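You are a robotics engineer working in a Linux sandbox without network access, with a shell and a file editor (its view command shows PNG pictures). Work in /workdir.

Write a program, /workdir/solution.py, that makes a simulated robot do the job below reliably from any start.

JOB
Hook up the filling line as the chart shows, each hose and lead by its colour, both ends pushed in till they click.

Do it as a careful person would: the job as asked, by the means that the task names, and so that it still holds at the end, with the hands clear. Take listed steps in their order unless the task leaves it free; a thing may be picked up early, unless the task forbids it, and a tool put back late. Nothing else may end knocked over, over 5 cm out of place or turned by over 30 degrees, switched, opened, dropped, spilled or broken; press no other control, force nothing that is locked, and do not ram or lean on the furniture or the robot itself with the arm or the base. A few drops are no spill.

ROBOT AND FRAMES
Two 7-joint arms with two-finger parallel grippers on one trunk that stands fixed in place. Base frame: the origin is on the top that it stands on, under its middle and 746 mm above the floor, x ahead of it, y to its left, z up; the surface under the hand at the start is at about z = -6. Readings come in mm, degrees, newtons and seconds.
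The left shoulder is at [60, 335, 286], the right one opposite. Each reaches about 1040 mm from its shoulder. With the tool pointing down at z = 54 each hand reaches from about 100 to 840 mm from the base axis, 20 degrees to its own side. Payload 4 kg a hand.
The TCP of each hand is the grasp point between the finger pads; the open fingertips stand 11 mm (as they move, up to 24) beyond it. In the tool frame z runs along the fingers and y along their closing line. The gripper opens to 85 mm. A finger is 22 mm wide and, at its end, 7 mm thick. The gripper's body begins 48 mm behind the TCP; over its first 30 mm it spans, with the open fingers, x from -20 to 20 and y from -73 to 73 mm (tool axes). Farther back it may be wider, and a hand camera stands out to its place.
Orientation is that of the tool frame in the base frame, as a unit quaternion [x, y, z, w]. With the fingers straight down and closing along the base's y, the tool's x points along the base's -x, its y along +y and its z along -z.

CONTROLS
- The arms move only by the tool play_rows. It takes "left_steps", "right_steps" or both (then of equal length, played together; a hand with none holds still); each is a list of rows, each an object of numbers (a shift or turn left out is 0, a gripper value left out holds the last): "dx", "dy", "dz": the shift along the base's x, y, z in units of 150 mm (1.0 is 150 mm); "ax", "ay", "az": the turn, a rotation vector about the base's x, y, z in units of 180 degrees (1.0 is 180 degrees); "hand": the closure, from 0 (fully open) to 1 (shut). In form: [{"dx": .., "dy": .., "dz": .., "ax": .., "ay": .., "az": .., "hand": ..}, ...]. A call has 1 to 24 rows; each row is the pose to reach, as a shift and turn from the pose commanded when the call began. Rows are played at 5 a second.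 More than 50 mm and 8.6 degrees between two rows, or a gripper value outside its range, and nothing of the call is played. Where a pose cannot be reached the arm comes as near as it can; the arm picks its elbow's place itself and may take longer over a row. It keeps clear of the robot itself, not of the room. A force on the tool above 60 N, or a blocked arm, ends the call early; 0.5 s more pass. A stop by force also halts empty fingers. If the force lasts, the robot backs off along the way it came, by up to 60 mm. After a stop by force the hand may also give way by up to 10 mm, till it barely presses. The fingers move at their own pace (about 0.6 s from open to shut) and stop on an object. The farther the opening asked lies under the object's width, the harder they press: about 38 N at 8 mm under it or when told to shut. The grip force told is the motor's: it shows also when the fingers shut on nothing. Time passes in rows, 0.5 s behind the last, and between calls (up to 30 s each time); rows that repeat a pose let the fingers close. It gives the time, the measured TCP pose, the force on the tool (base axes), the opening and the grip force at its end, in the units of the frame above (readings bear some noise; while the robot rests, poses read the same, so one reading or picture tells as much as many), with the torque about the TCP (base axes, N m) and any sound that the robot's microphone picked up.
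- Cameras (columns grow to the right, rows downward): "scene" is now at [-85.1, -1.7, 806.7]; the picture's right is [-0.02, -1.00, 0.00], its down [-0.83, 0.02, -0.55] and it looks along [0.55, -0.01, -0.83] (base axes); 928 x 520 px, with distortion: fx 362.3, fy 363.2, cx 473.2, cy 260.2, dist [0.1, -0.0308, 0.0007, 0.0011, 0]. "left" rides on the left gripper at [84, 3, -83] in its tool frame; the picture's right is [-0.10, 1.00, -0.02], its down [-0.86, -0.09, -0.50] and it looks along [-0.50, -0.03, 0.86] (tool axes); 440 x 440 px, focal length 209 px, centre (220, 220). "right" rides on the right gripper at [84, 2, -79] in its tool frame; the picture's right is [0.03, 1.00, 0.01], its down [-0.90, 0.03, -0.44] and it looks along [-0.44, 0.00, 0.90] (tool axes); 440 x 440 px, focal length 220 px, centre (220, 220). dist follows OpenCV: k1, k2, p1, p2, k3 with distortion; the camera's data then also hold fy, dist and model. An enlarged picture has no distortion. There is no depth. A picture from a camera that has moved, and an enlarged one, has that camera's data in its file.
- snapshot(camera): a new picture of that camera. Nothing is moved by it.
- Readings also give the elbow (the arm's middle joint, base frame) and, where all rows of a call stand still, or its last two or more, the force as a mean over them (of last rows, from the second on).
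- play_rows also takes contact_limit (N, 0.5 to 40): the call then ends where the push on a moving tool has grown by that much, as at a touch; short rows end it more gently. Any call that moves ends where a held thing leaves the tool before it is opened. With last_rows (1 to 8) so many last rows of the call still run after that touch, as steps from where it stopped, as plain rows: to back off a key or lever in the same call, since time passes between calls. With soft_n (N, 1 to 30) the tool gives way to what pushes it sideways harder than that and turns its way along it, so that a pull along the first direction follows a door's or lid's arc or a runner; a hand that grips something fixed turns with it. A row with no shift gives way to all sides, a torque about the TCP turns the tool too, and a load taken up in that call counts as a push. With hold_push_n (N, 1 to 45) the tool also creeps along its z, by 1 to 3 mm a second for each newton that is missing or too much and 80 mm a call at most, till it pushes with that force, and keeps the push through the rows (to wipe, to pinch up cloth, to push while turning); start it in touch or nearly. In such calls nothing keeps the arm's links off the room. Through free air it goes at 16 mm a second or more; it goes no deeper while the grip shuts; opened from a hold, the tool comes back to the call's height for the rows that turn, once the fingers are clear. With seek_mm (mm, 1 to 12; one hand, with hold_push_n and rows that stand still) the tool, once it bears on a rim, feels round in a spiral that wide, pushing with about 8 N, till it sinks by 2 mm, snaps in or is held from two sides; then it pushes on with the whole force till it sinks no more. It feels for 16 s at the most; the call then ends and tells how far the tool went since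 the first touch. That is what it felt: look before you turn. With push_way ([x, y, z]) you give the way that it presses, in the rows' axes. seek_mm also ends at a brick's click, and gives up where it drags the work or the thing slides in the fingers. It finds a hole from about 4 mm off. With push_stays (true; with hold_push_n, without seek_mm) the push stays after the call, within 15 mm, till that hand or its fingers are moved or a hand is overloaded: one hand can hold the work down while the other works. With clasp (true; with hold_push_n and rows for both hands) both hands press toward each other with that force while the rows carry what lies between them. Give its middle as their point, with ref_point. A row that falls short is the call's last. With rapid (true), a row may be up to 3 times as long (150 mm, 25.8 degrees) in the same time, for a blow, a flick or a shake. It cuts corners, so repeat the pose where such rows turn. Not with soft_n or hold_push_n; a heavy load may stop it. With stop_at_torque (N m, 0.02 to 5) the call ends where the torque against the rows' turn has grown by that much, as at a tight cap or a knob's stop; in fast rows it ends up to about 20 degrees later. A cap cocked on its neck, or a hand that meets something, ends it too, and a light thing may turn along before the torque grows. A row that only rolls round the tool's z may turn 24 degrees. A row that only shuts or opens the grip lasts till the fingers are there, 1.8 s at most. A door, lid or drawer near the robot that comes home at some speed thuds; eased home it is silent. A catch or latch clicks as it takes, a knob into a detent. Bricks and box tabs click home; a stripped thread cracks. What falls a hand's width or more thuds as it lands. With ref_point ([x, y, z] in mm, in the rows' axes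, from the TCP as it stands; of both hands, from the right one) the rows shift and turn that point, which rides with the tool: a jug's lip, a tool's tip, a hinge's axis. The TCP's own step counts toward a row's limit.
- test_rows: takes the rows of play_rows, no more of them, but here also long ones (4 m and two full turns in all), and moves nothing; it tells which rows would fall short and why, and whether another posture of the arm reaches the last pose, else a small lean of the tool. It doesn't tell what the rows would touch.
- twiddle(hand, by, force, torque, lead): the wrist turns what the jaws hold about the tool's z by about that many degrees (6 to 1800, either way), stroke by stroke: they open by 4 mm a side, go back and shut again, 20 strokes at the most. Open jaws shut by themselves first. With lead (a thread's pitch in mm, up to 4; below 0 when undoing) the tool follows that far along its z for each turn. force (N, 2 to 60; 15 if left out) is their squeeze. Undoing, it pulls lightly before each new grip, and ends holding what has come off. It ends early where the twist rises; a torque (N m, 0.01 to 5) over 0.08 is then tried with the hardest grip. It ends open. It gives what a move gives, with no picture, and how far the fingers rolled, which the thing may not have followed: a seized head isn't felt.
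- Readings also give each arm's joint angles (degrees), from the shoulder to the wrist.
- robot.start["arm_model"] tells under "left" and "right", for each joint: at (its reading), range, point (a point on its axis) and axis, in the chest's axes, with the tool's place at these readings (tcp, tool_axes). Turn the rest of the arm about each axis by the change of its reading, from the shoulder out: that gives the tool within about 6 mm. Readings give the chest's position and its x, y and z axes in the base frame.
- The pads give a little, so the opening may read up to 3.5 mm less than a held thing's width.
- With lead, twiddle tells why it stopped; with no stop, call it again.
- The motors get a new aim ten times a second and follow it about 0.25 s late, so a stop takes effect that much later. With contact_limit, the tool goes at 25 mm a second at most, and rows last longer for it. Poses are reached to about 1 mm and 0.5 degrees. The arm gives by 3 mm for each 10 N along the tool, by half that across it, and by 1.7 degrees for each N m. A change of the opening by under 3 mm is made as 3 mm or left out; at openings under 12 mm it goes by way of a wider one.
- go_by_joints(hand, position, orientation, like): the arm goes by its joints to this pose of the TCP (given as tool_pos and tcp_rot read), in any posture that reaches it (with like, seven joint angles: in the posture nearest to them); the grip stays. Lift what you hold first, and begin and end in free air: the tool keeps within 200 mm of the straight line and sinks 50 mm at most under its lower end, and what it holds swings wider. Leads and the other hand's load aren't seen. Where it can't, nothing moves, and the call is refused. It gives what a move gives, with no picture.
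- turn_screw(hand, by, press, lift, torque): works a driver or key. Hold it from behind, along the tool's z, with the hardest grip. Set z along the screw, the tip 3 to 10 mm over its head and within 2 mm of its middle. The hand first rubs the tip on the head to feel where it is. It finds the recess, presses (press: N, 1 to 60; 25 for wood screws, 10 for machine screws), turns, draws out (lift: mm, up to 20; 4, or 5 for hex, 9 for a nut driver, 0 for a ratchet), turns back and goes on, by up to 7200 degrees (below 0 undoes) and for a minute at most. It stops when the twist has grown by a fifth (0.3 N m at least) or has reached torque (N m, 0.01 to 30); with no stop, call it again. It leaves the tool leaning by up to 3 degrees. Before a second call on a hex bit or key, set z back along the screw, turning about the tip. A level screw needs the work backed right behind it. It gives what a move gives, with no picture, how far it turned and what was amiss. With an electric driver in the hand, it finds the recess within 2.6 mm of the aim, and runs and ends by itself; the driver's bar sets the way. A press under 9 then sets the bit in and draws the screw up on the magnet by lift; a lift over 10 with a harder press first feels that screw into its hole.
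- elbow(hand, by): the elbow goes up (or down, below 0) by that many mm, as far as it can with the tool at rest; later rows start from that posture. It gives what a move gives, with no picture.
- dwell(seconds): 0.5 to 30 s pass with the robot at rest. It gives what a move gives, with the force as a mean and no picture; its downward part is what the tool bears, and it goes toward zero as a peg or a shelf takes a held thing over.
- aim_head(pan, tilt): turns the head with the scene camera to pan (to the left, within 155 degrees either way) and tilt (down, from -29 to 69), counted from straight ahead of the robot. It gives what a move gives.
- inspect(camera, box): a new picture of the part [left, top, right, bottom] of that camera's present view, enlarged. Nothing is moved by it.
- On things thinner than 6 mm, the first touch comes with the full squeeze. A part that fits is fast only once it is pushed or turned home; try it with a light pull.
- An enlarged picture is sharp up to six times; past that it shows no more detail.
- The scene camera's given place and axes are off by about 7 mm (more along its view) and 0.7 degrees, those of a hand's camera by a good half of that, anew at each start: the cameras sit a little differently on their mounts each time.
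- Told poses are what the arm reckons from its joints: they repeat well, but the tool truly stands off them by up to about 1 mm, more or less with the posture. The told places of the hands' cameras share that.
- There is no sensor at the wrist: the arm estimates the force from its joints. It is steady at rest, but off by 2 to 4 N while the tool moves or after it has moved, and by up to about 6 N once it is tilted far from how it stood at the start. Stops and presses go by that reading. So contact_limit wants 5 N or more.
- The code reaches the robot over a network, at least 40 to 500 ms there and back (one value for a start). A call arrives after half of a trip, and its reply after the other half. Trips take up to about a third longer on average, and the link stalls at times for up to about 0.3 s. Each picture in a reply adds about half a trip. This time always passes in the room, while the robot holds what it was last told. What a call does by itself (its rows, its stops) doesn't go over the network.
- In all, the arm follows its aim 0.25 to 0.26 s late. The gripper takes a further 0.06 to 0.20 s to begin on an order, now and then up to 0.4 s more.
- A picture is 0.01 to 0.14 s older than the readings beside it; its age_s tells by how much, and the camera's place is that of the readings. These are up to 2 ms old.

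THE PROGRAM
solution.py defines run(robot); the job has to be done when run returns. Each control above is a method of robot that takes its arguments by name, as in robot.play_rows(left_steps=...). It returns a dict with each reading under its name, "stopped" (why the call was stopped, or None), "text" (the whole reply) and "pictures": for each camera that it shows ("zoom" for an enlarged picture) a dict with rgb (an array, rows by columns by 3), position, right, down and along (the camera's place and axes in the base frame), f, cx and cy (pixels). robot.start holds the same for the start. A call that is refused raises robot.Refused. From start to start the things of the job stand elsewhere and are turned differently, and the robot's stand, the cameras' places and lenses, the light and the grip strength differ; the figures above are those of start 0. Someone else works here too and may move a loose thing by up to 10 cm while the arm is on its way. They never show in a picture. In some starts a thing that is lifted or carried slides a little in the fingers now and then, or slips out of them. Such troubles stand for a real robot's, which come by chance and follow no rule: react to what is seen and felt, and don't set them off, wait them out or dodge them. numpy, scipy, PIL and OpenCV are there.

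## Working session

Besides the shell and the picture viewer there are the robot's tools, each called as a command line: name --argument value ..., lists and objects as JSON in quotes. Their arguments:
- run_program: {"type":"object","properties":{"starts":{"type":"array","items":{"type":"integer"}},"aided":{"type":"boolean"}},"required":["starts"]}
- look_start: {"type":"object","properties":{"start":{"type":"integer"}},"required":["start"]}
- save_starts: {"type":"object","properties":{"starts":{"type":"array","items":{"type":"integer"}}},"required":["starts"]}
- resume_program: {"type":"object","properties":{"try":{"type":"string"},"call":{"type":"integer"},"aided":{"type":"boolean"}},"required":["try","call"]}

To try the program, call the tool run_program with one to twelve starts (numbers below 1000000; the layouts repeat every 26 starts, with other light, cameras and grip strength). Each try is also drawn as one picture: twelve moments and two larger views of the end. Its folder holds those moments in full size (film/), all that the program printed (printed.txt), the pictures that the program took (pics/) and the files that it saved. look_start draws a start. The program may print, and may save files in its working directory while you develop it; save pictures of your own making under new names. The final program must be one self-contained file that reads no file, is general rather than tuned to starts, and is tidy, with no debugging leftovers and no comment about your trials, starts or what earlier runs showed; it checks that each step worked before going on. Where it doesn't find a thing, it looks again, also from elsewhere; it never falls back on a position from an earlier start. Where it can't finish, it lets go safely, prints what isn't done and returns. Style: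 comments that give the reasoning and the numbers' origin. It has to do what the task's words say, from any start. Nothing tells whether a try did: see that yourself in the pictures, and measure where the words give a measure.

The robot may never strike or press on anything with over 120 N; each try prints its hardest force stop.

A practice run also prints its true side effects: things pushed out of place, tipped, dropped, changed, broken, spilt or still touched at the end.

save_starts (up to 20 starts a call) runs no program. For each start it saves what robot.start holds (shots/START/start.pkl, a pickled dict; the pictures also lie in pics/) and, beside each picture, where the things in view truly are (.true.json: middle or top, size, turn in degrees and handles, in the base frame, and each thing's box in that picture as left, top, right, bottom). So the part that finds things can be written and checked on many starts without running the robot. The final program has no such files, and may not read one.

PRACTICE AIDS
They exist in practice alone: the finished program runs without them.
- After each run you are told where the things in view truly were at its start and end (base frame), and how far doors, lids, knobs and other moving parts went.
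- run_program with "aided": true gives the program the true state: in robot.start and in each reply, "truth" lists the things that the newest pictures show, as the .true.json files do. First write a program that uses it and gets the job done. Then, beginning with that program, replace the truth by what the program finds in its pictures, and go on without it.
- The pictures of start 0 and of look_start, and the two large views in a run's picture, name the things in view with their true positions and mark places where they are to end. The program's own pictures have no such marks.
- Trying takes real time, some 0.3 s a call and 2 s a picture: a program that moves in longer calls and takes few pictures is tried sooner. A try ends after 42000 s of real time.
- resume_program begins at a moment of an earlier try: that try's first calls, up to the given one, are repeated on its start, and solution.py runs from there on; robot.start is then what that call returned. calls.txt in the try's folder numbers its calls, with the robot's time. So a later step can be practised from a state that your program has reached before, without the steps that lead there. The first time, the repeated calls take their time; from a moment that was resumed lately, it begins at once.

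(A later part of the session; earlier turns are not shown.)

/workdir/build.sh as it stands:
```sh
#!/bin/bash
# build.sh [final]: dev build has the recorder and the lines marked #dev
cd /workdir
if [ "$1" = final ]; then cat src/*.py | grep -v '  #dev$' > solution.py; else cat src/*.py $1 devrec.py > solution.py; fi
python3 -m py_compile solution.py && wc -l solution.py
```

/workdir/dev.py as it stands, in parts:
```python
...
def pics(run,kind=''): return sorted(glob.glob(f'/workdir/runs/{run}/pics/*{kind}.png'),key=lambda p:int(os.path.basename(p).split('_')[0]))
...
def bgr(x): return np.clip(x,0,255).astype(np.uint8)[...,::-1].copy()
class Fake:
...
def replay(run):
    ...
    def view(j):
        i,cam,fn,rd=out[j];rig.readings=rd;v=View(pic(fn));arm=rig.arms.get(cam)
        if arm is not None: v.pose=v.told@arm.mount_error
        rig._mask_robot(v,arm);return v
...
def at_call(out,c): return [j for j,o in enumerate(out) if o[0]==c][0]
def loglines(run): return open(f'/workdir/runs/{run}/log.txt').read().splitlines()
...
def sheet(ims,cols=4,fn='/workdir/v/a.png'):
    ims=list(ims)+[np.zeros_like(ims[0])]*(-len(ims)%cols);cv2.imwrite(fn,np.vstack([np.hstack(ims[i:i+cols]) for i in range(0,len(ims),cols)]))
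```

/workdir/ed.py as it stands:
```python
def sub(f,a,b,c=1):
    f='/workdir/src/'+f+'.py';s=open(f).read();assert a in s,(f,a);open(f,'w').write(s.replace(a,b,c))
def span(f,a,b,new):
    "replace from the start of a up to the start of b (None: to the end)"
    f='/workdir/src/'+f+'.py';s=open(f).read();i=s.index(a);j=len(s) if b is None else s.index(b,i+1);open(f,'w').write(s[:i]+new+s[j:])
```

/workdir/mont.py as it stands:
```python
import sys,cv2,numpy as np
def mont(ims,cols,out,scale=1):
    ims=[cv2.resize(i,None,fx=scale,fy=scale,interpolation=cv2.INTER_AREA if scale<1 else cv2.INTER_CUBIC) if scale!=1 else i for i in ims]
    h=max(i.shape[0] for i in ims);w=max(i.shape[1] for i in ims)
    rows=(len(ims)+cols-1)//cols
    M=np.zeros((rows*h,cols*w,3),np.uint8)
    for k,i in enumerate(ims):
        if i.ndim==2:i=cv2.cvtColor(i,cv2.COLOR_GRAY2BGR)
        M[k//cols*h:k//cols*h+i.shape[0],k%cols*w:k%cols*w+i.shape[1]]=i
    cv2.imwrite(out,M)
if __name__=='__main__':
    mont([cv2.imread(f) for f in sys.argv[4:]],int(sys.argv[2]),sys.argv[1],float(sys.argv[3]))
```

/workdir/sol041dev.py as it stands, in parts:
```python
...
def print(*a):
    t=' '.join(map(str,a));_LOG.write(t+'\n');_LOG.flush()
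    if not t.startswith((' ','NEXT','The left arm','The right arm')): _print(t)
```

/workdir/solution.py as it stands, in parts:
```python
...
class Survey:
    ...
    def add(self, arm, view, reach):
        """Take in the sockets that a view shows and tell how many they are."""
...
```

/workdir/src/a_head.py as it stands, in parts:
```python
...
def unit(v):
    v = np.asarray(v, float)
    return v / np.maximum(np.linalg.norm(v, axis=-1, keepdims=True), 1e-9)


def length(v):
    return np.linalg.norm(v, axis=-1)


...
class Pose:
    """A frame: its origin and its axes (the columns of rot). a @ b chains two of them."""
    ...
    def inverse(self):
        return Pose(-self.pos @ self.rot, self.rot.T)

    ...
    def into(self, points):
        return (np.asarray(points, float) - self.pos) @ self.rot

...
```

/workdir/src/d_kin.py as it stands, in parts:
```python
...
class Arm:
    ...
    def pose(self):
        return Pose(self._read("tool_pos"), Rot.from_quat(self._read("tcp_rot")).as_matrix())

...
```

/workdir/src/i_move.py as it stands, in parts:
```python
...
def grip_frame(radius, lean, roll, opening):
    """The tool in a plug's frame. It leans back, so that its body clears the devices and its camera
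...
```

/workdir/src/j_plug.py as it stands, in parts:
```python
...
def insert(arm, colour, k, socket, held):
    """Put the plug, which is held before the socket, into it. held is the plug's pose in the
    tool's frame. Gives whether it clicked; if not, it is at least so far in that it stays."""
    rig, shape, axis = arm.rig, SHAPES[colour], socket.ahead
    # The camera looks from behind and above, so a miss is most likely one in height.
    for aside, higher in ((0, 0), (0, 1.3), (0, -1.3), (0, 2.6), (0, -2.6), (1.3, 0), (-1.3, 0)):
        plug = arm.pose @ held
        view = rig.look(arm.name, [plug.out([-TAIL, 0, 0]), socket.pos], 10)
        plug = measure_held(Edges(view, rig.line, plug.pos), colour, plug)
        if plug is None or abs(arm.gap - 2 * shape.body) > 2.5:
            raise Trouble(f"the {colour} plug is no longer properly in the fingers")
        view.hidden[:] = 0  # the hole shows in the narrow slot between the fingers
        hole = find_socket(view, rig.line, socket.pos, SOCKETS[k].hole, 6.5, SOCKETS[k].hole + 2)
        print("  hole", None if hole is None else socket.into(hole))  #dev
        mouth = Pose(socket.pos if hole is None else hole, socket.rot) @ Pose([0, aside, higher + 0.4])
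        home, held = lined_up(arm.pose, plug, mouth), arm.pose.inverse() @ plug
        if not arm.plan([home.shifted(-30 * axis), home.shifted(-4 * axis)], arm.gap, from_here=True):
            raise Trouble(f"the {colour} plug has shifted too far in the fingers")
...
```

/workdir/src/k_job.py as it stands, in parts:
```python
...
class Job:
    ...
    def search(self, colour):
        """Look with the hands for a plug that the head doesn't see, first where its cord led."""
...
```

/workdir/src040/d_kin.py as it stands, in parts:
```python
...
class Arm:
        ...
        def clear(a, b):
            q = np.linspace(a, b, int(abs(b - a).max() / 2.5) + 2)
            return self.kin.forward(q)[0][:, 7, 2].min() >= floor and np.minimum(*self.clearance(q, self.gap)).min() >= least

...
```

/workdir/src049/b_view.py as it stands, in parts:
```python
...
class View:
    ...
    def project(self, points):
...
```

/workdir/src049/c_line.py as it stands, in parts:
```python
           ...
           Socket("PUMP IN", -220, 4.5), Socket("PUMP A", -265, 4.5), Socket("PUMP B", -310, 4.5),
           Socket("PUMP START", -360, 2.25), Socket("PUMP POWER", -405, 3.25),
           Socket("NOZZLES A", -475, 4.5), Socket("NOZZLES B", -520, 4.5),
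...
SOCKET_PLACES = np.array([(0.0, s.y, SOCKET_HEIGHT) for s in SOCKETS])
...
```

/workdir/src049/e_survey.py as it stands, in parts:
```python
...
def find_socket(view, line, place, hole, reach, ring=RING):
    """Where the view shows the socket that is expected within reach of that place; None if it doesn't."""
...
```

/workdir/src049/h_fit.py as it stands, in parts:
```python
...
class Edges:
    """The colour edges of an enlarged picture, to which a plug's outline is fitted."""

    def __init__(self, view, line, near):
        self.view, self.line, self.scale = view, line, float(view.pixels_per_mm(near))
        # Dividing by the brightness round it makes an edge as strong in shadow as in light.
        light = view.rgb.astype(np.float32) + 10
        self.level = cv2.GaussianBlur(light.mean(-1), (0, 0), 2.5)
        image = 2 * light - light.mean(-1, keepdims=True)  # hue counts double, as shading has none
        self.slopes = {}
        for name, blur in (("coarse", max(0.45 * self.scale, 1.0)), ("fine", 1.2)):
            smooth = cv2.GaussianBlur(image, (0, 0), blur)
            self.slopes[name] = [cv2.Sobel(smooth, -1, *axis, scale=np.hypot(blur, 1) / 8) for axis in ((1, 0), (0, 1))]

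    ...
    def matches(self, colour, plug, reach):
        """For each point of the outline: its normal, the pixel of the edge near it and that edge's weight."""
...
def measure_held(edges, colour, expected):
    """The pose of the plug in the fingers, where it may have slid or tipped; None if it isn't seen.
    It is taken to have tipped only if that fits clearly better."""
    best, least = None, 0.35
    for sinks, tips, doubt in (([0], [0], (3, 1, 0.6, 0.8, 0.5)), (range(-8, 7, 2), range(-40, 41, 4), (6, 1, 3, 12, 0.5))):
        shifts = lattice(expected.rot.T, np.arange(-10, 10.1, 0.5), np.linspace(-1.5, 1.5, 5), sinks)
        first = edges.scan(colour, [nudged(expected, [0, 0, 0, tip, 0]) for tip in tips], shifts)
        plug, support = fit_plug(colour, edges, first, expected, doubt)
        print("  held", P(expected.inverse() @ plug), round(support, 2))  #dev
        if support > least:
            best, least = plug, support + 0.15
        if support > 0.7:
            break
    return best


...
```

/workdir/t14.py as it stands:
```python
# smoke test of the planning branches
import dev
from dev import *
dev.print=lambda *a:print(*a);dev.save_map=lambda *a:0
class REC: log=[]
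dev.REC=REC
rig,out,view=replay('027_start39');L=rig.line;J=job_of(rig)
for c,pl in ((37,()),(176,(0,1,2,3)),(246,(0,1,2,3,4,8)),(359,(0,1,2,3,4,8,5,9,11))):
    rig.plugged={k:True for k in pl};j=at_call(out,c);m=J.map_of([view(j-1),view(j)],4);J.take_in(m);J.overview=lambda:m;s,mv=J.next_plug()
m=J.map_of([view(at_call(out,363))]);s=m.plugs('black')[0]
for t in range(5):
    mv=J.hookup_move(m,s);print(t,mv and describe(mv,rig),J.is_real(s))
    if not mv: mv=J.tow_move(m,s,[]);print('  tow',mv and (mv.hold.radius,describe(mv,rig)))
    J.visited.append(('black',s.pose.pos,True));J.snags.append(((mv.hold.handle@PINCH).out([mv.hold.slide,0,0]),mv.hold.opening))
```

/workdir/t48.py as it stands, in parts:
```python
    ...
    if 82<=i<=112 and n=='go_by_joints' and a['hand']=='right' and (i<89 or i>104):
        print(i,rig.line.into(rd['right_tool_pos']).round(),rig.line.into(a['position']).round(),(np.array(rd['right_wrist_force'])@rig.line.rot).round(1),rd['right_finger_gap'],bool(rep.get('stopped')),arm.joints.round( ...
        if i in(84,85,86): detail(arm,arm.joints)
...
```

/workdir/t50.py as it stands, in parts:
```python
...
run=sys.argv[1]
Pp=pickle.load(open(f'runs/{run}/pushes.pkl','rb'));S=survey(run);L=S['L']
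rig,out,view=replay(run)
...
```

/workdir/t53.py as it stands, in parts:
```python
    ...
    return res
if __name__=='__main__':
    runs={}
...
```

```bash
cd /workdir && python3 - <<'E'
from ed import *
sub('h_fit','''    best, least = None, 0.35
''','''    best, least = None, 0.22  # before the pump's pale front, only a quarter of a white plug's outline may show
''')
sub('h_fit','''            best, least = plug, support + 0.15
        if support > 0.7:
            break
''','''            best = plug
        if support > 0.7:
            break
        least = max(least, support) + 0.15
''')
E
rm -f v/a.png; cat > t55.py <<'E'
import dev
from dev import *
r='054_start4010';rig,out,view=replay(r);ims=[]
for c,arm,roll in((352,'right',-8),(665,'left',0)):
    v=view(at_call(out,c));a=rig.arms[arm];g=grip_frame(7,10,0,20);exp=a.pose@g.inverse()
    if roll: 
        h=grip_frame(7,10,roll,20).inverse();ah=unit(h.ahead*(1,0,1));exp=a.pose@Pose(h.pos*(1,0,1),np.array([ah,(0,1,0),np.cross(ah,(0,1,0))]).T)
    e=Edges(v,rig.line,exp.pos);p=measure_held(e,'white',exp)
    pts,n,uv,w=e.matches('white',p,0.5);im=bgr(v.rgb)
    for q,ww in zip(v.project(pts),w): cv2.circle(im,tuple(np.round(q).astype(int).tolist()),2,(0,int(255*ww),int(255*(1-ww))),-1)
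    ims.append(cv2.resize(im,(480,480),interpolation=cv2.INTER_AREA))
cv2.imwrite('v/a.png',np.hstack(ims))
E
python3 t55.py
```

```text
  held [ 1.4 -0.   0.3] h0.1 r0.4 0.27
  held [ 0.1 -0.1 -1.6] h0.0 r-6.2 0.31
  held [ 3.4 -0.4  0.3] h0.1 r0.2 0.3
  held [ 2.1 -0.3  1.3] h-0.0 r0.6 0.31
```

View /workdir/v/a.png

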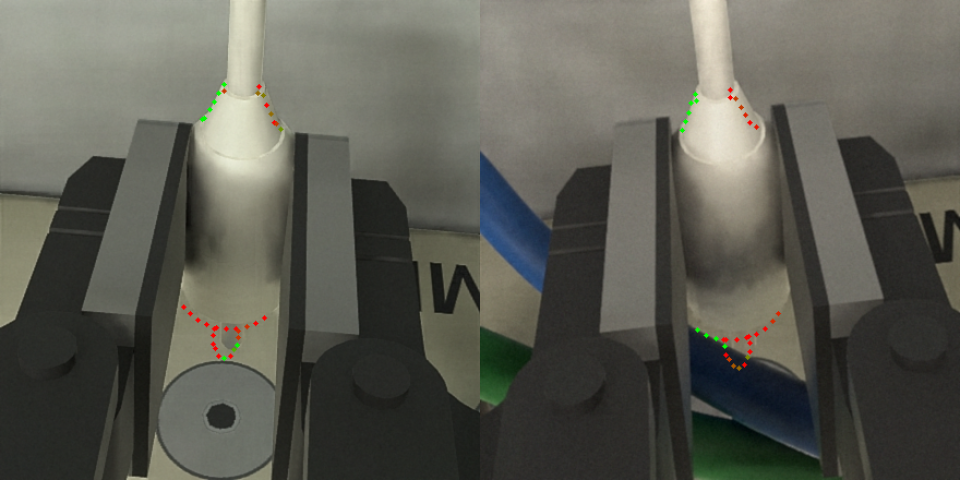

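```bash
cd /workdir && cat > t56.py <<'E'
import dev,re
from dev import *
from multiprocessing import Pool
out_=[]
dev.print=lambda *a:out_.append(a[-1])
def one(run):
    rig,out,view=replay(run);L=rig.line;res=[]
    pushes=pickle.load(open(f'runs/{run}/pushes.pkl','rb'))
    hooks=[l for l in loglines(run) if l.startswith('  HOOK') and 'PUMP START' in l]
    if not hooks: return res
    lean,roll,op=map(float,re.search(r'lean (\S+) roll (\S+) endroll \S+ open (\S+)',hooks[-1]).groups())
    ps=[p for p in pushes if abs(L.into(p[1])[1]+360)<15]
    if len(ps)!=1: return res
    name,home,axis,log=ps[0];end=Pose(log[-1][2],log[-1][3]);a=rig.arms[name]
    js=[j for j,o in enumerate(out) if o[1]==name and 12<o[3][name+'_finger_gap']<16 and length(np.array(o[3][name+'_tool_pos'])-(home-34*axis))<8]
    if not js: return res
    h=grip_frame(7,lean,roll,op).inverse();ah=unit(h.ahead*(1,0,1));row=[]
    for g in (1,2,3,4):
        v=view(js[-1]);exp=a.pose@Pose(h.pos*(1,0,1),np.array([ah,(0,1,0),np.cross(ah,(0,1,0))]).T)
        e=Edges(v,L,exp.pos);e.level=e.level/g;out_.clear();p=measure_held(e,'white',exp)
        v.hidden[:]=0;hole=find_socket(v,L,L.out(SOCKET_PLACES[6]),2.25,6.5,4.25)
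        if hole is None or p is None: return res
        row.append([*(((end@a.pose.inverse()@p).out([5,0,0])-hole)@L.rot-(5,0,0)),out_[0],(exp.inverse()@p).rise])
    return [(run,row)]
if __name__=='__main__':
    runs=[d[5:] for d in sorted(glob.glob('runs/0[345]*_start*')) if int(d[5:8]) in(37,40,41,49,54) and os.path.exists(d+'/pushes.pkl')]
    R=sum(Pool(2).map(one,runs),[]);A=np.array([r for _,r in R]);print(len(R))
    print(A.mean(0));print(A.std(0));print(A[:,:,3].min(0))
    for (run,_),a in zip(R,A):
        if abs(a[1:,:3]-a[0,:3]).max()>0.5: print(run,a.round(1).tolist())
E
OMP_NUM_THREADS=1 timeout 570 python3 t56.py; sed -i 's/p=measure_held/e.level=e.level\/2.5;p=measure_held/' t55.py; python3 t55.py
```

```text
56
[[-0.01  0.07  0.62  0.66  0.04]
 [-0.28  0.08  0.49  0.82 -0.65]
 [-0.23  0.09  0.47  0.86 -0.59]
 [-0.18  0.08  0.56  0.88 -0.48]]
[[0.6  0.33 0.66 0.1  0.98]
 [2.05 0.32 2.18 0.09 5.64]
 [1.66 0.32 2.56 0.08 5.44]
 [1.33 0.33 2.04 0.07 4.8 ]]
[0.46 0.39 0.44 0.52]
037_start5022 [[0.4, 0.0, 0.4, 0.6, -0.1], [0.3, -0.0, 0.9, 0.8, 0.4], [0.2, 0.2, 1.0, 0.8, 0.5], [0.2, 0.2, 1.1, 0.8, 0.6]]
037_start5026 [[2.0, 0.2, 4.6, 0.6, 6.3], [1.5, 0.1, 3.9, 0.7, 0.7], [1.4, 0.1, 3.9, 0.8, 0.7], [1.5, 0.1, 3.9, 0.8, 0.8]]
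040_start6012 [[-0.3, -1.1, -0.5, 0.5, 0.1], [-14.6, -0.9, -15.2, 0.4, -42.4], [-11.4, -0.9, -18.1, 0.4, -40.9], [-8.6, -1.0, -14.1, 0.5, -36.0]]
040_start6023 [[-0.0, 0.5, -0.1, 0.6, -0.2], [-0.1, 0.5, 0.4, 0.8, 0.3], [-0.2, 0.5, 0.6, 0.8, 0.3], [-0.2, 0.5, 0.7, 0.9, 0.5]]
040_start6025 [[-0.5, 0.3, 0.8, 0.5, -0.3], [-0.5, 0.4, 1.4, 0.7, 0.3], [-0.5, 0.3, 1.3, 0.8, 0.3], [-0.5, 0.3, 1.3, 0.9, 0.3]]
041_start6006 [[1.2, -0.0, -0.1, 0.7, 0.2], [1.1, 0.1, 0.3, 0.9, 0.5], [1.1, 0.1, 0.5, 0.8, 0.7], [1.1, 0.0, 0.6, 0.9, 0.8]]
041_start6022 [[0.1, 0.1, 0.2, 0.6, -0.2], [-0.0, -0.0, 0.6, 0.7, 0.1], [0.0, -0.0, 0.7, 0.8, 0.3], [0.0, -0.0, 0.7, 0.8, 0.3]]
041_start6026 [[0.5, 0.2, 0.3, 0.6, 0.1], [0.3, 0.3, 0.7, 0.8, 0.3], [0.2, 0.3, 0.9, 0.9, 0.5], [0.2, 0.2, 0.9, 0.9, 0.4]]
049_start3054 [[0.5, 0.1, 0.5, 0.6, -3.1], [3.0, -0.0, -0.5, 0.8, -0.3], [3.0, -0.0, -0.5, 0.8, -0.3], [3.0, -0.0, -0.5, 0.8, -0.3]]
054_start4019 [[-0.0, 0.0, 0.4, 0.5, -0.2], [-0.2, 0.1, 0.9, 0.8, 0.4], [-0.2, 0.1, 0.9, 0.9, 0.3], [-0.2, 0.1, 1.0, 0.9, 0.4]]
054_start4026 [[0.2, 0.2, 0.0, 0.6, -0.3], [0.0, 0.2, 0.5, 0.8, 0.1], [0.0, 0.3, 0.7, 0.8, 0.3], [0.0, 0.3, 0.7, 0.9, 0.4]]
  held [ 0.6  0.4 -0.1] h0.3 r-0.2 0.7
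  held [ 3.9 -0.8 -0.1] h-0.2 r-0.3 0.69
  held [-0.4 -0.2 -5.1] h-0.3 r-12.4 0.78
```

```bash
cd /workdir && cp src049/h_fit.py src/h_fit.py && python3 - <<'E'
from ed import *
sub('h_fit','def __init__(self, view, line, near):','def __init__(self, view, line, near, gain=1.0):')
sub('h_fit','self.level = cv2.GaussianBlur(light.mean(-1), (0, 0), 2.5)','self.level = cv2.GaussianBlur(light.mean(-1), (0, 0), 2.5) / gain')
sub('j_plug','''        plug = measure_held(Edges(view, rig.line, plug.pos), colour, plug)
''','''        # Before a front of nearly its own colour, a plug shows only if faint edges count too.
        plug = (measure_held(Edges(view, rig.line, plug.pos), colour, plug)
                or measure_held(Edges(view, rig.line, plug.pos, gain=2.5), colour, plug))
''')
E
grep -c "hole \[" runs/0{37,40,41,49,54}*/log.txt | awk -F: '{s+=$2} END{print s}'; grep -A1 "hole None" runs/0{37,40,41,49,54}*/log.txt | grep -v "hole None" | grep -v '^--' | cut -c6-150
```

```text
665
041_start6006/log.txt-  STOP 162 stopped in row 1 (left hand): the force on the tool changed by as much as was asked; the c None
```

```bash
cd /workdir && ./build.sh && python3 t14.py | tail -2 && ./build.sh final && grep -n -i -E "#dev|REC\b|PUSHES|pickle|open\(|imwrite|truth|\btrial|\bruns?\b.*(show|earlier)|start [0-9]|debug|TODO" solution.py; grep -n "print(" solution.py | cut -c1-140; awk 'length>140' solution.py | wc -l; python3 - <<'E'
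import ast,re,builtins
s=open('/workdir/solution.py').read();t=ast.parse(s)
names=set()
for n in ast.walk(t):
    if isinstance(n,(ast.FunctionDef,ast.ClassDef)): names.add(n.name)
for n in t.body:
    if isinstance(n,ast.Assign): names|={x.id for g in n.targets for x in ast.walk(g) if isinstance(x,ast.Name)}
print('once',[n for n in names if len(re.findall(r'\b'+n+r'\b',s))<2])
for f in ast.walk(t):
    if isinstance(f,ast.FunctionDef):
        st={x.id for x in ast.walk(f) if isinstance(x,ast.Name) and isinstance(x.ctx,ast.Store)}|{a.arg for a in f.args.args}
        ld={x.id for x in ast.walk(f) if isinstance(x,ast.Name) and isinstance(x.ctx,ast.Load)}
        u=st-ld-{'_','self'}
        if u: print('unused',f.name,u)
import symtable
g={};exec(s,g)
def walk(tb):
    for sy in tb.get_symbols():
        if sy.is_global() and sy.get_name() not in g and not hasattr(builtins,sy.get_name()): print('undefined',tb.get_name(),sy.get_name())
    for c in tb.get_children(): walk(c)
walk(symtable.symtable(s,'s','exec'))
attrs=set(re.findall(r'self\.(\w+)',s));print('attr once',[a for a in attrs if len(re.findall(r'\b'+a+r'\b',s))<2])
E
sed -n '/^def push/,/^def lined_up/p' solution.py
```

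```text
2145 solution.py
  tow (7, 'at [ -99. -350.    7.] h90 lean 0 roll 0 endroll 0 open 20 slide -14 cost 7.1 to [-176. -405.]')
4 at [ -99. -350.    7.] h90 lean 10 roll 0 endroll 0 open 20 slide -26 cost 8.7 to [ -70. -405.] True
2072 solution.py
2035:        pushes, restarts = [0] * len(SOCKETS), [0] * len(SOCKETS)
2038:            to_push = [k for k in half_in if pushes[k] < 2 * (restarts[k] + 1)]
2047:                    pushes[to_push[0]] += 1
565:                print(f"The {self.name} arm tries another way: {refusal}")
2060:                print(f"Trying again, since {trouble}.")
2070:            print(f"Stopped, since {trouble}.")
2072:    print(f"Not done: {', '.join(missing)}." if missing else "All twelve ends are home as the chart shows.")
0
once ['__matmul__']
undefined top s
undefined top shoulder
undefined top wrist
attr once []
def push(arm, home, axis, overrun, mouth=np.inf):
    """Push along the axis toward the tool's pose home, in short steps, till it clicks, the force is
    at its limit, the tool is past home by overrun or it is held up that far before home as the
    socket's mouth is. Then take the force off. Gives whether it clicked."""
    rig = arm.rig
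    heard, idle, centre, hardest, surge = len(rig.heard), arm.force, arm.pose.pos, 0.0, 0.0
    slack = Pose(arm.aim.pos - arm.pose.pos, arm.aim.rot @ arm.pose.rot.T)
    # The joints give under load, and so the aim has to lead off the axis for the push to be straight.
    give = arm.kin.give(arm.joints)
    for _ in range(30):
        force, depth = idle - arm.force, (arm.pose.pos - home.pos) @ axis
        along = force @ axis
        hardest = max(hardest, along + surge)
        if along + surge > (HARDEST_PUSH if depth > -mouth else 13) or depth > overrun:
            break
        # It may click up to 2 mm before its shoulder bears; a moderate push closes that gap.
        if "snap" in rig.heard[heard:] and (depth > -1 or along > 22 or surge):
            break
        # The hole centres the plug while the push is light. A hard one would buckle it out of line, so
        # the tool is then kept there. It also yields to a side force beyond the reading's error of 2 to 4 N.
        centre = arm.pose.pos if hardest < 10 else centre
        drift, aside = (v - (v @ axis) * axis for v in (arm.pose.pos - centre, force))
        mend = np.r_[-ramp(length(drift), 0.4, 1.4) * drift, 0.5 * turn_vector(home.rot @ arm.pose.rot.T)]
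        mend -= 0.5 * ramp(length(aside), 1.5, 5) * give @ aside
        if length(arm.aim.pos - arm.pose.pos) < 28:
            loaded = ramp(along, 1, 6)
            stroke = [3 * ((1 - loaded) * np.r_[axis, 0, 0, 0] + loaded * give @ axis / (axis @ give[:3] @ axis))]
        else:
            # Stretched far, the arm is too soft to hold more at rest: with its aim 35 mm ahead it
            # counts as blocked. The rest of the force is given as a stroke that swells and ebbs.
            surge += 5
            stroke = [surge * give @ axis] * 4 + [np.zeros(6)]
        if not arm.glide(*(arm.aim.stepped(mend + step) for step in stroke), step=5):
            break
    arm.glide(Pose(arm.pose.pos + slack.pos, slack.rot @ arm.pose.rot), step=8)
    return "snap" in rig.heard[heard:]


def pull(arm, axis):
    """Draw the plug in the fingers back along the axis, ever harder. Gives whether it came loose."""
    start, aim, give = arm.pose.pos, arm.aim, arm.kin.give(arm.joints)
    for force in range(9, 55, 3):  # friction takes a fifth of it, and no plug holds more than 40 N
        if not arm.glide(aim.stepped(-force * give @ axis), step=5):
            break
        if (start - arm.pose.pos) @ axis > 7:  # while it holds, plug and pads yield by 4 mm at most
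            return True
    arm.glide(aim, step=8)
    return False


def lined_up(tool, plug, socket):
```

run_program --starts '[7020,7024,7030,7034,7026,7032,7022,7023,7025,7027,7028,7029]'

```text
start 7020: the program ran to its end; ended at 940 s after 542 calls; force stops 0; side effects: none; picture: runs/055_start7020/film.png
truly, at the start (base frame, mm): red hose middle [627.0, -101.0, -1.0]; red coupler middle [745.0, -89.0, 2.0], turned 101.0 degrees; red coupler middle [507.0, -100.0, 2.0], turned -93.0 degrees; yellow hose middle [769.0, 14.0, -1.0]; yellow coupler middle [884.0, 20.0, 2.0], turned -85.0 degrees; yellow coupler middle [654.0, 9.0, 2.0], turned 91.0 degrees; blue hose middle [735.0, 45.0, 1.0]; blue coupler middle [903.0, 66.0, 2.0], turned -71.0 degrees; blue coupler middle [574.0, 111.0, 2.0], turned 49.0 degrees; green hose middle [315.0, 116.0, -2.0]; green coupler middle [484.0, 58.0, 2.0], turned -115.0 degrees; green coupler middle [140.0, 158.0, 2.0], turned 77.0 degrees; white lead middle [387.0, 29.0, -3.0]; white plug middle [567.0, 60.0, 1.0], turned 129.0 degrees; white plug middle [202.0, 3.0, 1.0], turned -66.0 degrees; black lead middle [416.0, -95.0, -3.0]
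truly, at the end (base frame, mm): red hose middle [765.0, -55.0, 33.0]; red coupler middle [827.0, -115.0, 40.0], turned -180.0 degrees; red coupler middle [727.0, -121.0, 40.0], turned -177.0 degrees; yellow hose middle [646.0, -61.0, 35.0]; yellow coupler middle [677.0, -123.0, 40.0], turned -177.0 degrees; yellow coupler middle [607.0, -127.0, 40.0], turned -177.0 degrees; blue hose middle [447.0, -55.0, 27.0]; blue coupler middle [562.0, -130.0, 40.0], turned -176.0 degrees; blue coupler middle [353.0, -141.0, 40.0], turned 13.0 degrees; green hose middle [413.0, -56.0, 31.0]; green coupler middle [517.0, -132.0, 40.0], turned -172.0 degrees; green coupler middle [308.0, -144.0, 40.0], turned 179.0 degrees; white lead middle [345.0, -56.0, 18.0]; white plug middle [468.0, -136.0, 40.0], turned -4.0 degrees; white plug middle [238.0, -149.0, 40.0], turned -178.0 degrees; black lead middle [283.0, -58.0, 15.0]
All twelve ends are home as the chart shows.

start 7024: the program ran to its end; ended at 892 s after 538 calls; force stops 0; side effects: none; picture: runs/055_start7024/film.png
truly, at the start (base frame, mm): red hose middle [728.0, 4.0, -4.0]; red coupler middle [828.0, 69.0, 0.0], turned 123.0 degrees; red coupler middle [632.0, -65.0, 0.0], turned -60.0 degrees; yellow hose middle [822.0, 94.0, -4.0]; yellow coupler middle [937.0, 101.0, 0.0], turned -90.0 degrees; yellow coupler middle [709.0, 74.0, 0.0], turned -71.0 degrees; blue hose middle [755.0, 238.0, -4.0]; blue coupler middle [924.0, 233.0, 0.0], turned -114.0 degrees; blue coupler middle [633.0, 137.0, 0.0], turned 156.0 degrees; green hose middle [170.0, -18.0, -4.0]; green coupler middle [339.0, 40.0, 0.0], turned 102.0 degrees; green coupler middle [6.0, -91.0, 0.0], turned 114.0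 degrees; white lead middle [363.0, -25.0, -6.0]; white plug middle [555.0, -24.0, -2.0], turned -97.0 degrees; white plug middle [194.0, -99.0, -2.0], turned 133.0 degrees; black lead middle [278.0, 114.0, -6.0]
truly, at the end (base frame, mm): red hose middle [767.0, -12.0, 34.0]; red coupler middle [829.0, -69.0, 38.0], turned 7.0 degrees; red coupler middle [730.0, -80.0, 37.0], turned 7.0 degrees; yellow hose middle [637.0, -26.0, 37.0]; yellow coupler middle [680.0, -85.0, 38.0], turned 6.0 degrees; yellow coupler middle [610.0, -93.0, 38.0], turned 6.0 degrees; blue hose middle [447.0, -28.0, 28.0]; blue coupler middle [566.0, -98.0, 38.0], turned -176.0 degrees; blue coupler middle [357.0, -120.0, 37.0], turned -176.0 degrees; green hose middle [414.0, -33.0, 23.0]; green coupler middle [521.0, -102.0, 37.0], turned -148.0 degrees; green coupler middle [312.0, -125.0, 38.0], turned -175.0 degrees; white lead middle [342.0, -36.0, 16.0]; white plug middle [471.0, -109.0, 37.0], turned -174.0 degrees; white plug middle [243.0, -133.0, 37.0], turned -175.0 degrees; black lead middle [292.0, -36.0, 20.0]
Trying again, since a finger came down on something beside the red cord.
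Trying again, since the fingers did not get beside the red plug.
All twelve ends are home as the chart shows.

start 7030: the program ran to its end; ended at 1066 s after 566 calls; force stops 0; side effects: none; picture: runs/055_start7030/film.png
truly, at the start (base frame, mm): red hose middle [864.0, -134.0, 0.0]; red coupler middle [979.0, -159.0, 3.0], turned 83.0 degrees; red coupler middle [753.0, -87.0, 3.0], turned -119.0 degrees; yellow hose middle [673.0, 127.0, 0.0]; yellow coupler middle [788.0, 125.0, 3.0], turned 90.0 degrees; yellow coupler middle [558.0, 131.0, 3.0], turned -92.0 degrees; blue hose middle [840.0, 61.0, -1.0]; blue coupler middle [983.0, -41.0, 3.0], turned -139.0 degrees; blue coupler middle [671.0, 91.0, 3.0], turned 96.0 degrees; green hose middle [293.0, 78.0, -1.0]; green coupler middle [460.0, 72.0, 3.0], turned 111.0 degrees; green coupler middle [178.0, 189.0, 3.0], turned -156.0 degrees; white lead middle [484.0, -63.0, -2.0]; white plug middle [659.0, -100.0, 2.0], turned -134.0 degrees; white plug middle [315.0, -141.0, 2.0], turned 127.0 degrees; black lead middle [361.0, -57.0, -2.0]
truly, at the end (base frame, mm): red hose middle [808.0, -117.0, 34.0]; red coupler middle [862.0, -182.0, 41.0], turned -1.0 degrees; red coupler middle [762.0, -180.0, 41.0], turned 178.0 degrees; yellow hose middle [684.0, -114.0, 36.0]; yellow coupler middle [712.0, -178.0, 41.0], turned -2.0 degrees; yellow coupler middle [642.0, -177.0, 41.0], turned -1.0 degrees; blue hose middle [488.0, -92.0, 28.0]; blue coupler middle [597.0, -176.0, 41.0], turned 180.0 degrees; blue coupler middle [387.0, -172.0, 41.0], turned 170.0 degrees; green hose middle [453.0, -91.0, 31.0]; green coupler middle [552.0, -175.0, 41.0], turned -2.0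 degrees; green coupler middle [342.0, -171.0, 41.0], turned 0.0 degrees; white lead middle [383.0, -86.0, 19.0]; white plug middle [502.0, -175.0, 41.0], turned 180.0 degrees; white plug middle [272.0, -170.0, 41.0], turned 178.0 degrees; black lead middle [333.0, -81.0, 19.0]
All twelve ends are home as the chart shows.

start 7034: the program ran to its end; ended at 868 s after 528 calls; force stops 0; side effects: none; picture: runs/055_start7034/film.png
truly, at the start (base frame, mm): red hose middle [730.0, -39.0, -4.0]; red coupler middle [849.0, -51.0, -1.0], turned 88.0 degrees; red coupler middle [613.0, -13.0, -1.0], turned -106.0 degrees; yellow hose middle [777.0, 93.0, -4.0]; yellow coupler middle [891.0, 80.0, -1.0], turned -92.0 degrees; yellow coupler middle [667.0, 122.0, -1.0], turned 74.0 degrees; blue hose middle [751.0, 201.0, -5.0]; blue coupler middle [899.0, 127.0, -1.0], turned -142.0 degrees; blue coupler middle [606.0, 148.0, -1.0], turned 137.0 degrees; green hose middle [332.0, 161.0, -5.0]; green coupler middle [482.0, 249.0, -1.0], turned 136.0 degrees; green coupler middle [165.0, 161.0, -1.0], turned -109.0 degrees; white lead middle [284.0, 47.0, -5.0]; white plug middle [466.0, -12.0, -2.0], turned -120.0 degrees; white plug middle [109.0, 11.0, -2.0], turned 127.0 degrees; black lead middle [242.0, -23.0, -6.0]
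truly, at the end (base frame, mm): red hose middle [764.0, -46.0, 33.0]; red coupler middle [821.0, -108.0, 37.0], turned 5.0 degrees; red coupler middle [722.0, -113.0, 38.0], turned -103.0 degrees; yellow hose middle [641.0, -53.0, 32.0]; yellow coupler middle [672.0, -116.0, 37.0], turned -173.0 degrees; yellow coupler middle [602.0, -119.0, 37.0], turned 177.0 degrees; blue hose middle [442.0, -45.0, 28.0]; blue coupler middle [557.0, -121.0, 37.0], turned -176.0 degrees; blue coupler middle [347.0, -132.0, 37.0], turned -179.0 degrees; green hose middle [408.0, -47.0, 24.0]; green coupler middle [512.0, -123.0, 37.0], turned 0.0 degrees; green coupler middle [302.0, -134.0, 37.0], turned 57.0 degrees; white lead middle [337.0, -47.0, 15.0]; white plug middle [462.0, -127.0, 37.0], turned -176.0 degrees; white plug middle [232.0, -137.0, 37.0], turned -180.0 degrees; black lead middle [282.0, -45.0, 15.0]
All twelve ends are home as the chart shows.

start 7026: the program ran to its end; ended at 965 s after 555 calls; force stops 0; side effects: none; picture: runs/055_start7026/film.png
truly, at the start (base frame, mm): red hose middle [445.0, 45.0, 5.0]; red coupler middle [457.0, 164.0, 8.0], turned -3.0 degrees; red coupler middle [416.0, -71.0, 8.0], turned 161.0 degrees; yellow hose middle [239.0, 90.0, 5.0]; yellow coupler middle [295.0, 190.0, 8.0], turned 155.0 degrees; yellow coupler middle [175.0, -5.0, 8.0], turned 144.0 degrees; blue hose middle [335.0, 121.0, 4.0]; blue coupler middle [348.0, 299.0, 8.0], turned 179.0 degrees; blue coupler middle [302.0, -55.0, 8.0], turned -19.0 degrees; green hose middle [276.0, -435.0, 4.0]; green coupler middle [245.0, -260.0, 8.0], turned -158.0 degrees; green coupler middle [248.0, -607.0, 8.0], turned -21.0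 degrees; white lead middle [441.0, -439.0, 3.0]; white plug middle [435.0, -257.0, 7.0], turned -161.0 degrees; white plug middle [338.0, -593.0, 7.0], turned -56.0 degrees; black lead middle [335.0, -202.0, 3.0]
truly, at the end (base frame, mm): red hose middle [414.0, 90.0, 42.0]; red coupler middle [477.0, 148.0, 46.0], turned -91.0 degrees; red coupler middle [479.0, 48.0, 46.0], turned -97.0 degrees; yellow hose middle [416.0, -31.0, 41.0]; yellow coupler middle [480.0, -2.0, 46.0], turned -88.0 degrees; yellow coupler middle [481.0, -72.0, 46.0], turned -88.0 degrees; blue hose middle [404.0, -232.0, 30.0]; blue coupler middle [482.0, -117.0, 46.0], turned 88.0 degrees; blue coupler middle [485.0, -327.0, 46.0], turned 92.0 degrees; green hose middle [402.0, -264.0, 34.0]; green coupler middle [482.0, -162.0, 46.0], turned -88.0 degrees; green coupler middle [486.0, -372.0, 46.0], turned -86.0 degrees; white lead middle [403.0, -338.0, 27.0]; white plug middle [484.0, -212.0, 46.0], turned 90.0 degrees; white plug middle [488.0, -442.0, 46.0], turned -96.0 degrees; black lead middle [398.0, -376.0, 31.0]
Trying again, since a finger came down on something beside the blue cord.
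All twelve ends are home as the chart shows.

start 7032: the program ran to its end; ended at 1085 s after 547 calls; force stops 0; side effects: none; picture: runs/055_start7032/film.png
truly, at the start (base frame, mm): red hose middle [382.0, 65.0, -2.0]; red coupler middle [322.0, 167.0, 1.0], turned -149.0 degrees; red coupler middle [418.0, -49.0, 1.0], turned 11.0 degrees; yellow hose middle [347.0, 104.0, 2.0]; yellow coupler middle [356.0, 218.0, 1.0], turned 178.0 degrees; yellow coupler middle [351.0, -11.0, 1.0], turned 1.0 degrees; blue hose middle [178.0, -39.0, -3.0]; blue coupler middle [215.0, 138.0, 1.0], turned -1.0 degrees; blue coupler middle [136.0, -214.0, 1.0], turned 145.0 degrees; green hose middle [303.0, -541.0, -3.0]; green coupler middle [357.0, -370.0, 1.0], turned 172.0 degrees; green coupler middle [214.0, -695.0, 1.0], turned -32.0 degrees; white lead middle [391.0, -229.0, -4.0]; white plug middle [268.0, -93.0, 0.0], turned -107.0 degrees; white plug middle [429.0, -409.0, 0.0], turned -16.0 degrees; black lead middle [276.0, -298.0, -4.0]
truly, at the end (base frame, mm): red hose middle [415.0, 68.0, 34.0]; red coupler middle [480.0, 123.0, 39.0], turned 95.0 degrees; red coupler middle [478.0, 23.0, 39.0], turned 102.0 degrees; yellow hose middle [413.0, -59.0, 38.0]; yellow coupler middle [478.0, -27.0, 39.0], turned 89.0 degrees; yellow coupler middle [476.0, -97.0, 39.0], turned 89.0 degrees; blue hose middle [392.0, -250.0, 29.0]; blue coupler middle [476.0, -141.0, 39.0], turned 90.0 degrees; blue coupler middle [473.0, -351.0, 39.0], turned 89.0 degrees; green hose middle [393.0, -284.0, 23.0]; green coupler middle [475.0, -187.0, 39.0], turned 40.0 degrees; green coupler middle [471.0, -396.0, 39.0], turned 83.0 degrees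; white lead middle [388.0, -344.0, 24.0]; white plug middle [475.0, -237.0, 39.0], turned 88.0 degrees; white plug middle [472.0, -466.0, 39.0], turned 161.0 degrees; black lead middle [398.0, -405.0, 35.0]
All twelve ends are home as the chart shows.

start 7022: the program ran to its end; ended at 856 s after 511 calls; force stops 0; side effects: none; picture: runs/055_start7022/film.png
truly, at the start (base frame, mm): red hose middle [408.0, 151.0, -2.0]; red coupler middle [354.0, 259.0, 2.0], turned 24.0 degrees; red coupler middle [471.0, 50.0, 2.0], turned -145.0 degrees; yellow hose middle [308.0, 244.0, -2.0]; yellow coupler middle [346.0, 351.0, 2.0], turned -17.0 degrees; yellow coupler middle [260.0, 142.0, 2.0], turned 152.0 degrees; blue hose middle [178.0, 256.0, -2.0]; blue coupler middle [265.0, 408.0, 2.0], turned -45.0 degrees; blue coupler middle [176.0, 88.0, 2.0], turned -161.0 degrees; green hose middle [290.0, -337.0, -2.0]; green coupler middle [223.0, -176.0, 2.0], turned -143.0 degrees; green coupler middle [267.0, -501.0, 2.0], turned -31.0 degrees; white lead middle [474.0, -288.0, -4.0]; white plug middle [432.0, -96.0, 1.0], turned 12.0 degrees; white plug middle [517.0, -479.0, 1.0], turned 8.0 degrees; black lead middle [348.0, -182.0, -3.0]
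truly, at the end (base frame, mm): red hose middle [407.0, 214.0, 37.0]; red coupler middle [465.0, 276.0, 40.0], turned -90.0 degrees; red coupler middle [475.0, 177.0, 40.0], turned 88.0 degrees; yellow hose middle [420.0, 94.0, 35.0]; yellow coupler middle [480.0, 127.0, 39.0], turned -82.0 degrees; yellow coupler middle [487.0, 57.0, 40.0], turned -83.0 degrees; blue hose middle [421.0, -105.0, 30.0]; blue coupler middle [492.0, 13.0, 40.0], turned -87.0 degrees; blue coupler middle [513.0, -196.0, 40.0], turned -85.0 degrees; green hose middle [425.0, -139.0, 27.0]; green coupler middle [496.0, -32.0, 39.0], turned 95.0 degrees; green coupler middle [517.0, -241.0, 39.0], turned 102.0 degrees; white lead middle [429.0, -212.0, 18.0]; white plug middle [502.0, -82.0, 40.0], turned -85.0 degrees; white plug middle [525.0, -311.0, 39.0], turned 153.0 degrees; black lead middle [430.0, -260.0, 17.0]
All twelve ends are home as the chart shows.

start 7023: the program ran to its end; ended at 975 s after 536 calls; force stops 0; side effects: none; picture: runs/055_start7023/film.png
truly, at the start (base frame, mm): red hose middle [393.0, 102.0, -2.0]; red coupler middle [345.0, 212.0, 2.0], turned 21.0 degrees; red coupler middle [444.0, -6.0, 2.0], turned 24.0 degrees; yellow hose middle [263.0, 70.0, -2.0]; yellow coupler middle [268.0, 184.0, 2.0], turned -3.0 degrees; yellow coupler middle [260.0, -43.0, 2.0], turned -177.0 degrees; blue hose middle [180.0, -69.0, -2.0]; blue coupler middle [92.0, 73.0, 2.0], turned -130.0 degrees; blue coupler middle [178.0, -242.0, 2.0], turned -19.0 degrees; green hose middle [205.0, -365.0, -2.0]; green coupler middle [268.0, -203.0, 2.0], turned -32.0 degrees; green coupler middle [209.0, -542.0, 2.0], turned -165.0 degrees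; white lead middle [456.0, -356.0, -4.0]; white plug middle [493.0, -170.0, 0.0], turned 157.0 degrees; white plug middle [503.0, -537.0, 0.0], turned 17.0 degrees; black lead middle [381.0, -353.0, -4.0]
truly, at the end (base frame, mm): red hose middle [417.0, 83.0, 36.0]; red coupler middle [474.0, 147.0, 40.0], turned -91.0 degrees; red coupler middle [485.0, 48.0, 39.0], turned 93.0 degrees; yellow hose middle [432.0, -34.0, 34.0]; yellow coupler middle [492.0, -2.0, 39.0], turned -84.0 degrees; yellow coupler middle [500.0, -71.0, 39.0], turned -84.0 degrees; blue hose middle [437.0, -235.0, 30.0]; blue coupler middle [505.0, -116.0, 39.0], turned 97.0 degrees; blue coupler middle [530.0, -324.0, 39.0], turned 97.0 degrees; green hose middle [441.0, -269.0, 27.0]; green coupler middle [511.0, -160.0, 39.0], turned -80.0 degrees; green coupler middle [535.0, -369.0, 40.0], turned 87.0 degrees; white lead middle [446.0, -340.0, 17.0]; white plug middle [516.0, -210.0, 39.0], turned -81.0 degrees; white plug middle [545.0, -438.0, 39.0], turned 97.0 degrees; black lead middle [448.0, -391.0, 17.0]
All twelve ends are home as the chart shows.

start 7025: the program ran to its end; ended at 854 s after 520 calls; force stops 0; side effects: none; picture: runs/055_start7025/film.png
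truly, at the start (base frame, mm): red hose middle [442.0, 214.0, 0.0]; red coupler middle [514.0, 310.0, 3.0], turned 139.0 degrees; red coupler middle [381.0, 111.0, 3.0], turned -30.0 degrees; yellow hose middle [299.0, 149.0, 4.0]; yellow coupler middle [363.0, 242.0, 3.0], turned -51.0 degrees; yellow coupler middle [252.0, 44.0, 3.0], turned 169.0 degrees; blue hose middle [294.0, 167.0, -1.0]; blue coupler middle [247.0, 341.0, 3.0], turned 18.0 degrees; blue coupler middle [343.0, -6.0, 3.0], turned 16.0 degrees; green hose middle [196.0, -286.0, -1.0]; green coupler middle [195.0, -107.0, 3.0], turned 176.0 degrees; green coupler middle [231.0, -462.0, 3.0], turned -161.0 degrees; white lead middle [437.0, -243.0, -2.0]; white plug middle [412.0, -53.0, 2.0], turned 2.0 degrees; white plug middle [411.0, -435.0, 2.0], turned 157.0 degrees; black lead middle [347.0, -289.0, -2.0]
truly, at the end (base frame, mm): red hose middle [436.0, 146.0, 36.0]; red coupler middle [505.0, 195.0, 41.0], turned 55.0 degrees; red coupler middle [496.0, 95.0, 42.0], turned -91.0 degrees; yellow hose middle [424.0, 24.0, 37.0]; yellow coupler middle [491.0, 46.0, 41.0], turned -96.0 degrees; yellow coupler middle [484.0, -24.0, 41.0], turned -95.0 degrees; blue hose middle [388.0, -171.0, 32.0]; blue coupler middle [480.0, -69.0, 41.0], turned -107.0 degrees; blue coupler middle [460.0, -278.0, 41.0], turned 92.0 degrees; green hose middle [385.0, -205.0, 28.0]; green coupler middle [476.0, -114.0, 41.0], turned 74.0 degrees; green coupler middle [456.0, -323.0, 41.0], turned -98.0 degrees; white lead middle [375.0, -278.0, 19.0]; white plug middle [472.0, -164.0, 41.0], turned -94.0 degrees; white plug middle [450.0, -392.0, 41.0], turned -96.0 degrees; black lead middle [366.0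, -324.0, 20.0]
All twelve ends are home as the chart shows.

start 7027: the program ran to its end; ended at 931 s after 551 calls; force stops 0; side effects: none; picture: runs/055_start7027/film.png
truly, at the start (base frame, mm): red hose middle [319.0, 266.0, 3.0]; red coupler middle [287.0, 381.0, 7.0], turned 12.0 degrees; red coupler middle [347.0, 149.0, 7.0], turned -167.0 degrees; yellow hose middle [240.0, 202.0, 3.0]; yellow coupler middle [209.0, 313.0, 7.0], turned -162.0 degrees; yellow coupler middle [278.0, 93.0, 7.0], turned 21.0 degrees; blue hose middle [182.0, 69.0, 3.0]; blue coupler middle [94.0, 219.0, 7.0], turned -139.0 degrees; blue coupler middle [223.0, -104.0, 7.0], turned 8.0 degrees; green hose middle [152.0, -209.0, 3.0]; green coupler middle [67.0, -50.0, 7.0], turned -150.0 degrees; green coupler middle [216.0, -375.0, 7.0], turned 16.0 degrees; white lead middle [285.0, -264.0, 1.0]; white plug middle [296.0, -70.0, 5.0], turned 163.0 degrees; white plug middle [271.0, -452.0, 6.0], turned -38.0 degrees; black lead middle [204.0, -247.0, 1.0]
truly, at the end (base frame, mm): red hose middle [325.0, 202.0, 42.0]; red coupler middle [389.0, 259.0, 45.0], turned -92.0 degrees; red coupler middle [388.0, 159.0, 45.0], turned -83.0 degrees; yellow hose middle [325.0, 81.0, 39.0]; yellow coupler middle [389.0, 109.0, 45.0], turned -95.0 degrees; yellow coupler middle [389.0, 39.0, 44.0], turned -109.0 degrees; blue hose middle [308.0, -118.0, 30.0]; blue coupler middle [389.0, -6.0, 44.0], turned -89.0 degrees; blue coupler middle [389.0, -216.0, 44.0], turned 125.0 degrees; green hose middle [307.0, -153.0, 33.0]; green coupler middle [389.0, -51.0, 44.0], turned -89.0 degrees; green coupler middle [389.0, -261.0, 44.0], turned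 91.0 degrees; white lead middle [305.0, -220.0, 21.0]; white plug middle [390.0, -101.0, 44.0], turned 89.0 degrees; white plug middle [390.0, -331.0, 44.0], turned -83.0 degrees; black lead middle [298.0, -271.0, 30.0]
All twelve ends are home as the chart shows.

start 7028: the program ran to its end; ended at 792 s after 489 calls; force stops 0; side effects: none; picture: runs/055_start7028/film.png
truly, at the start (base frame, mm): red hose middle [425.0, 248.0, -2.0]; red coupler middle [412.0, 365.0, 2.0], turned 10.0 degrees; red coupler middle [415.0, 128.0, 2.0], turned -11.0 degrees; yellow hose middle [272.0, 182.0, -1.0]; yellow coupler middle [327.0, 282.0, 2.0], turned 149.0 degrees; yellow coupler middle [237.0, 72.0, 2.0], turned -15.0 degrees; blue hose middle [206.0, -22.0, -2.0]; blue coupler middle [197.0, 154.0, 2.0], turned -171.0 degrees; blue coupler middle [167.0, -197.0, 2.0], turned -23.0 degrees; green hose middle [247.0, -344.0, -2.0]; green coupler middle [300.0, -175.0, 2.0], turned -26.0 degrees; white lead middle [448.0, -195.0, -3.0]; white plug middle [422.0, -8.0, 0.0], turned 18.0 degrees; white plug middle [411.0, -385.0, 0.0], turned 167.0 degrees; black lead middle [364.0, -363.0, -3.0]; black plug middle [357.0, -160.0, 0.0], turned -18.0 degrees
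truly, at the end (base frame, mm): red hose middle [406.0, 155.0, 35.0]; red coupler middle [463.0, 218.0, 40.0], turned -84.0 degrees; red coupler middle [475.0, 119.0, 40.0], turned 99.0 degrees; yellow hose middle [420.0, 34.0, 35.0]; yellow coupler middle [481.0, 70.0, 40.0], turned -78.0 degrees; yellow coupler middle [489.0, 0.0, 40.0], turned -82.0 degrees; blue hose middle [425.0, -164.0, 30.0]; blue coupler middle [494.0, -45.0, 40.0], turned -94.0 degrees; blue coupler middle [518.0, -253.0, 39.0], turned -96.0 degrees; green hose middle [430.0, -198.0, 27.0]; green coupler middle [499.0, -90.0, 39.0], turned -69.0 degrees; green coupler middle [524.0, -298.0, 40.0], turned 97.0 degrees; white lead middle [433.0, -266.0, 18.0]; white plug middle [505.0, -139.0, 39.0], turned -82.0 degrees; white plug middle [532.0, -367.0, 40.0], turned -83.0 degrees; black lead middle [436.0, -322.0, 18.0]
All twelve ends are home as the chart shows.

start 7029: the program ran to its end; ended at 1018 s after 571 calls; force stops 0; side effects: none; picture: runs/055_start7029/film.png
truly, at the start (base frame, mm): red hose middle [461.0, 101.0, -4.0]; red coupler middle [458.0, 220.0, 0.0], turned 2.0 degrees; red coupler middle [441.0, -17.0, 0.0], turned 164.0 degrees; yellow hose middle [352.0, 185.0, -3.0]; yellow coupler middle [372.0, 297.0, 0.0], turned 168.0 degrees; yellow coupler middle [353.0, 70.0, 0.0], turned 5.0 degrees; blue hose middle [216.0, 61.0, -4.0]; blue coupler middle [273.0, 229.0, 0.0], turned -32.0 degrees; blue coupler middle [221.0, -113.0, 0.0], turned -167.0 degrees; green hose middle [205.0, -357.0, -4.0]; green coupler middle [269.0, -200.0, 0.0], turned -38.0 degrees; green coupler middle [233.0, -527.0, 0.0], turned -150.0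 degrees; white lead middle [425.0, -266.0, -5.0]; white plug middle [469.0, -88.0, -1.0], turned 24.0 degrees; white plug middle [388.0, -445.0, -1.0], turned -158.0 degrees; black lead middle [349.0, -230.0, -6.0]
truly, at the end (base frame, mm): red hose middle [424.0, 146.0, 33.0]; red coupler middle [487.0, 203.0, 38.0], turned 106.0 degrees; red coupler middle [488.0, 103.0, 38.0], turned 91.0 degrees; yellow hose middle [424.0, 25.0, 32.0]; yellow coupler middle [488.0, 53.0, 38.0], turned -88.0 degrees; yellow coupler middle [488.0, -17.0, 38.0], turned 98.0 degrees; blue hose middle [407.0, -174.0, 25.0]; blue coupler middle [488.0, -62.0, 38.0], turned -89.0 degrees; blue coupler middle [489.0, -272.0, 38.0], turned -100.0 degrees; green hose middle [407.0, -208.0, 28.0]; green coupler middle [488.0, -107.0, 38.0], turned -88.0 degrees; green coupler middle [489.0, -317.0, 38.0], turned 89.0 degrees; white lead middle [405.0, -269.0, 17.0]; white plug middle [490.0, -157.0, 38.0], turned -85.0 degrees; white plug middle [491.0, -387.0, 38.0], turned -90.0 degrees; black lead middle [403.0, -327.0, 15.0]
Trying again, since a finger came down on something beside the red cord.
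All twelve ends are home as the chart shows.
```

```bash
cd /workdir && cp solution.py sol055.py && rm -f v/a.png && cat > t57.py <<'E'
from dev import *
ims=[]
for d in sorted(glob.glob('runs/%s_*'%sys.argv[1])):
    p=pics(d[5:])
    for f in (p[-5],p[-1]):
        im=cv2.imread(f);h=160;s=h/max(im.shape[:2]);im=cv2.resize(im,None,fx=s,fy=s,interpolation=cv2.INTER_AREA)[::-1,::-1];c=np.zeros((h,h,3),np.uint8);c[:im.shape[0],:im.shape[1]]=(255*(im[:h,:h]/255)**0.6)
        cv2.putText(c,d[-4:],(3,14),0,0.45,(255,0,255),1);ims.append(c)
sheet(ims,8)
E
python3 t57.py 055
```

```text
(no output)
```

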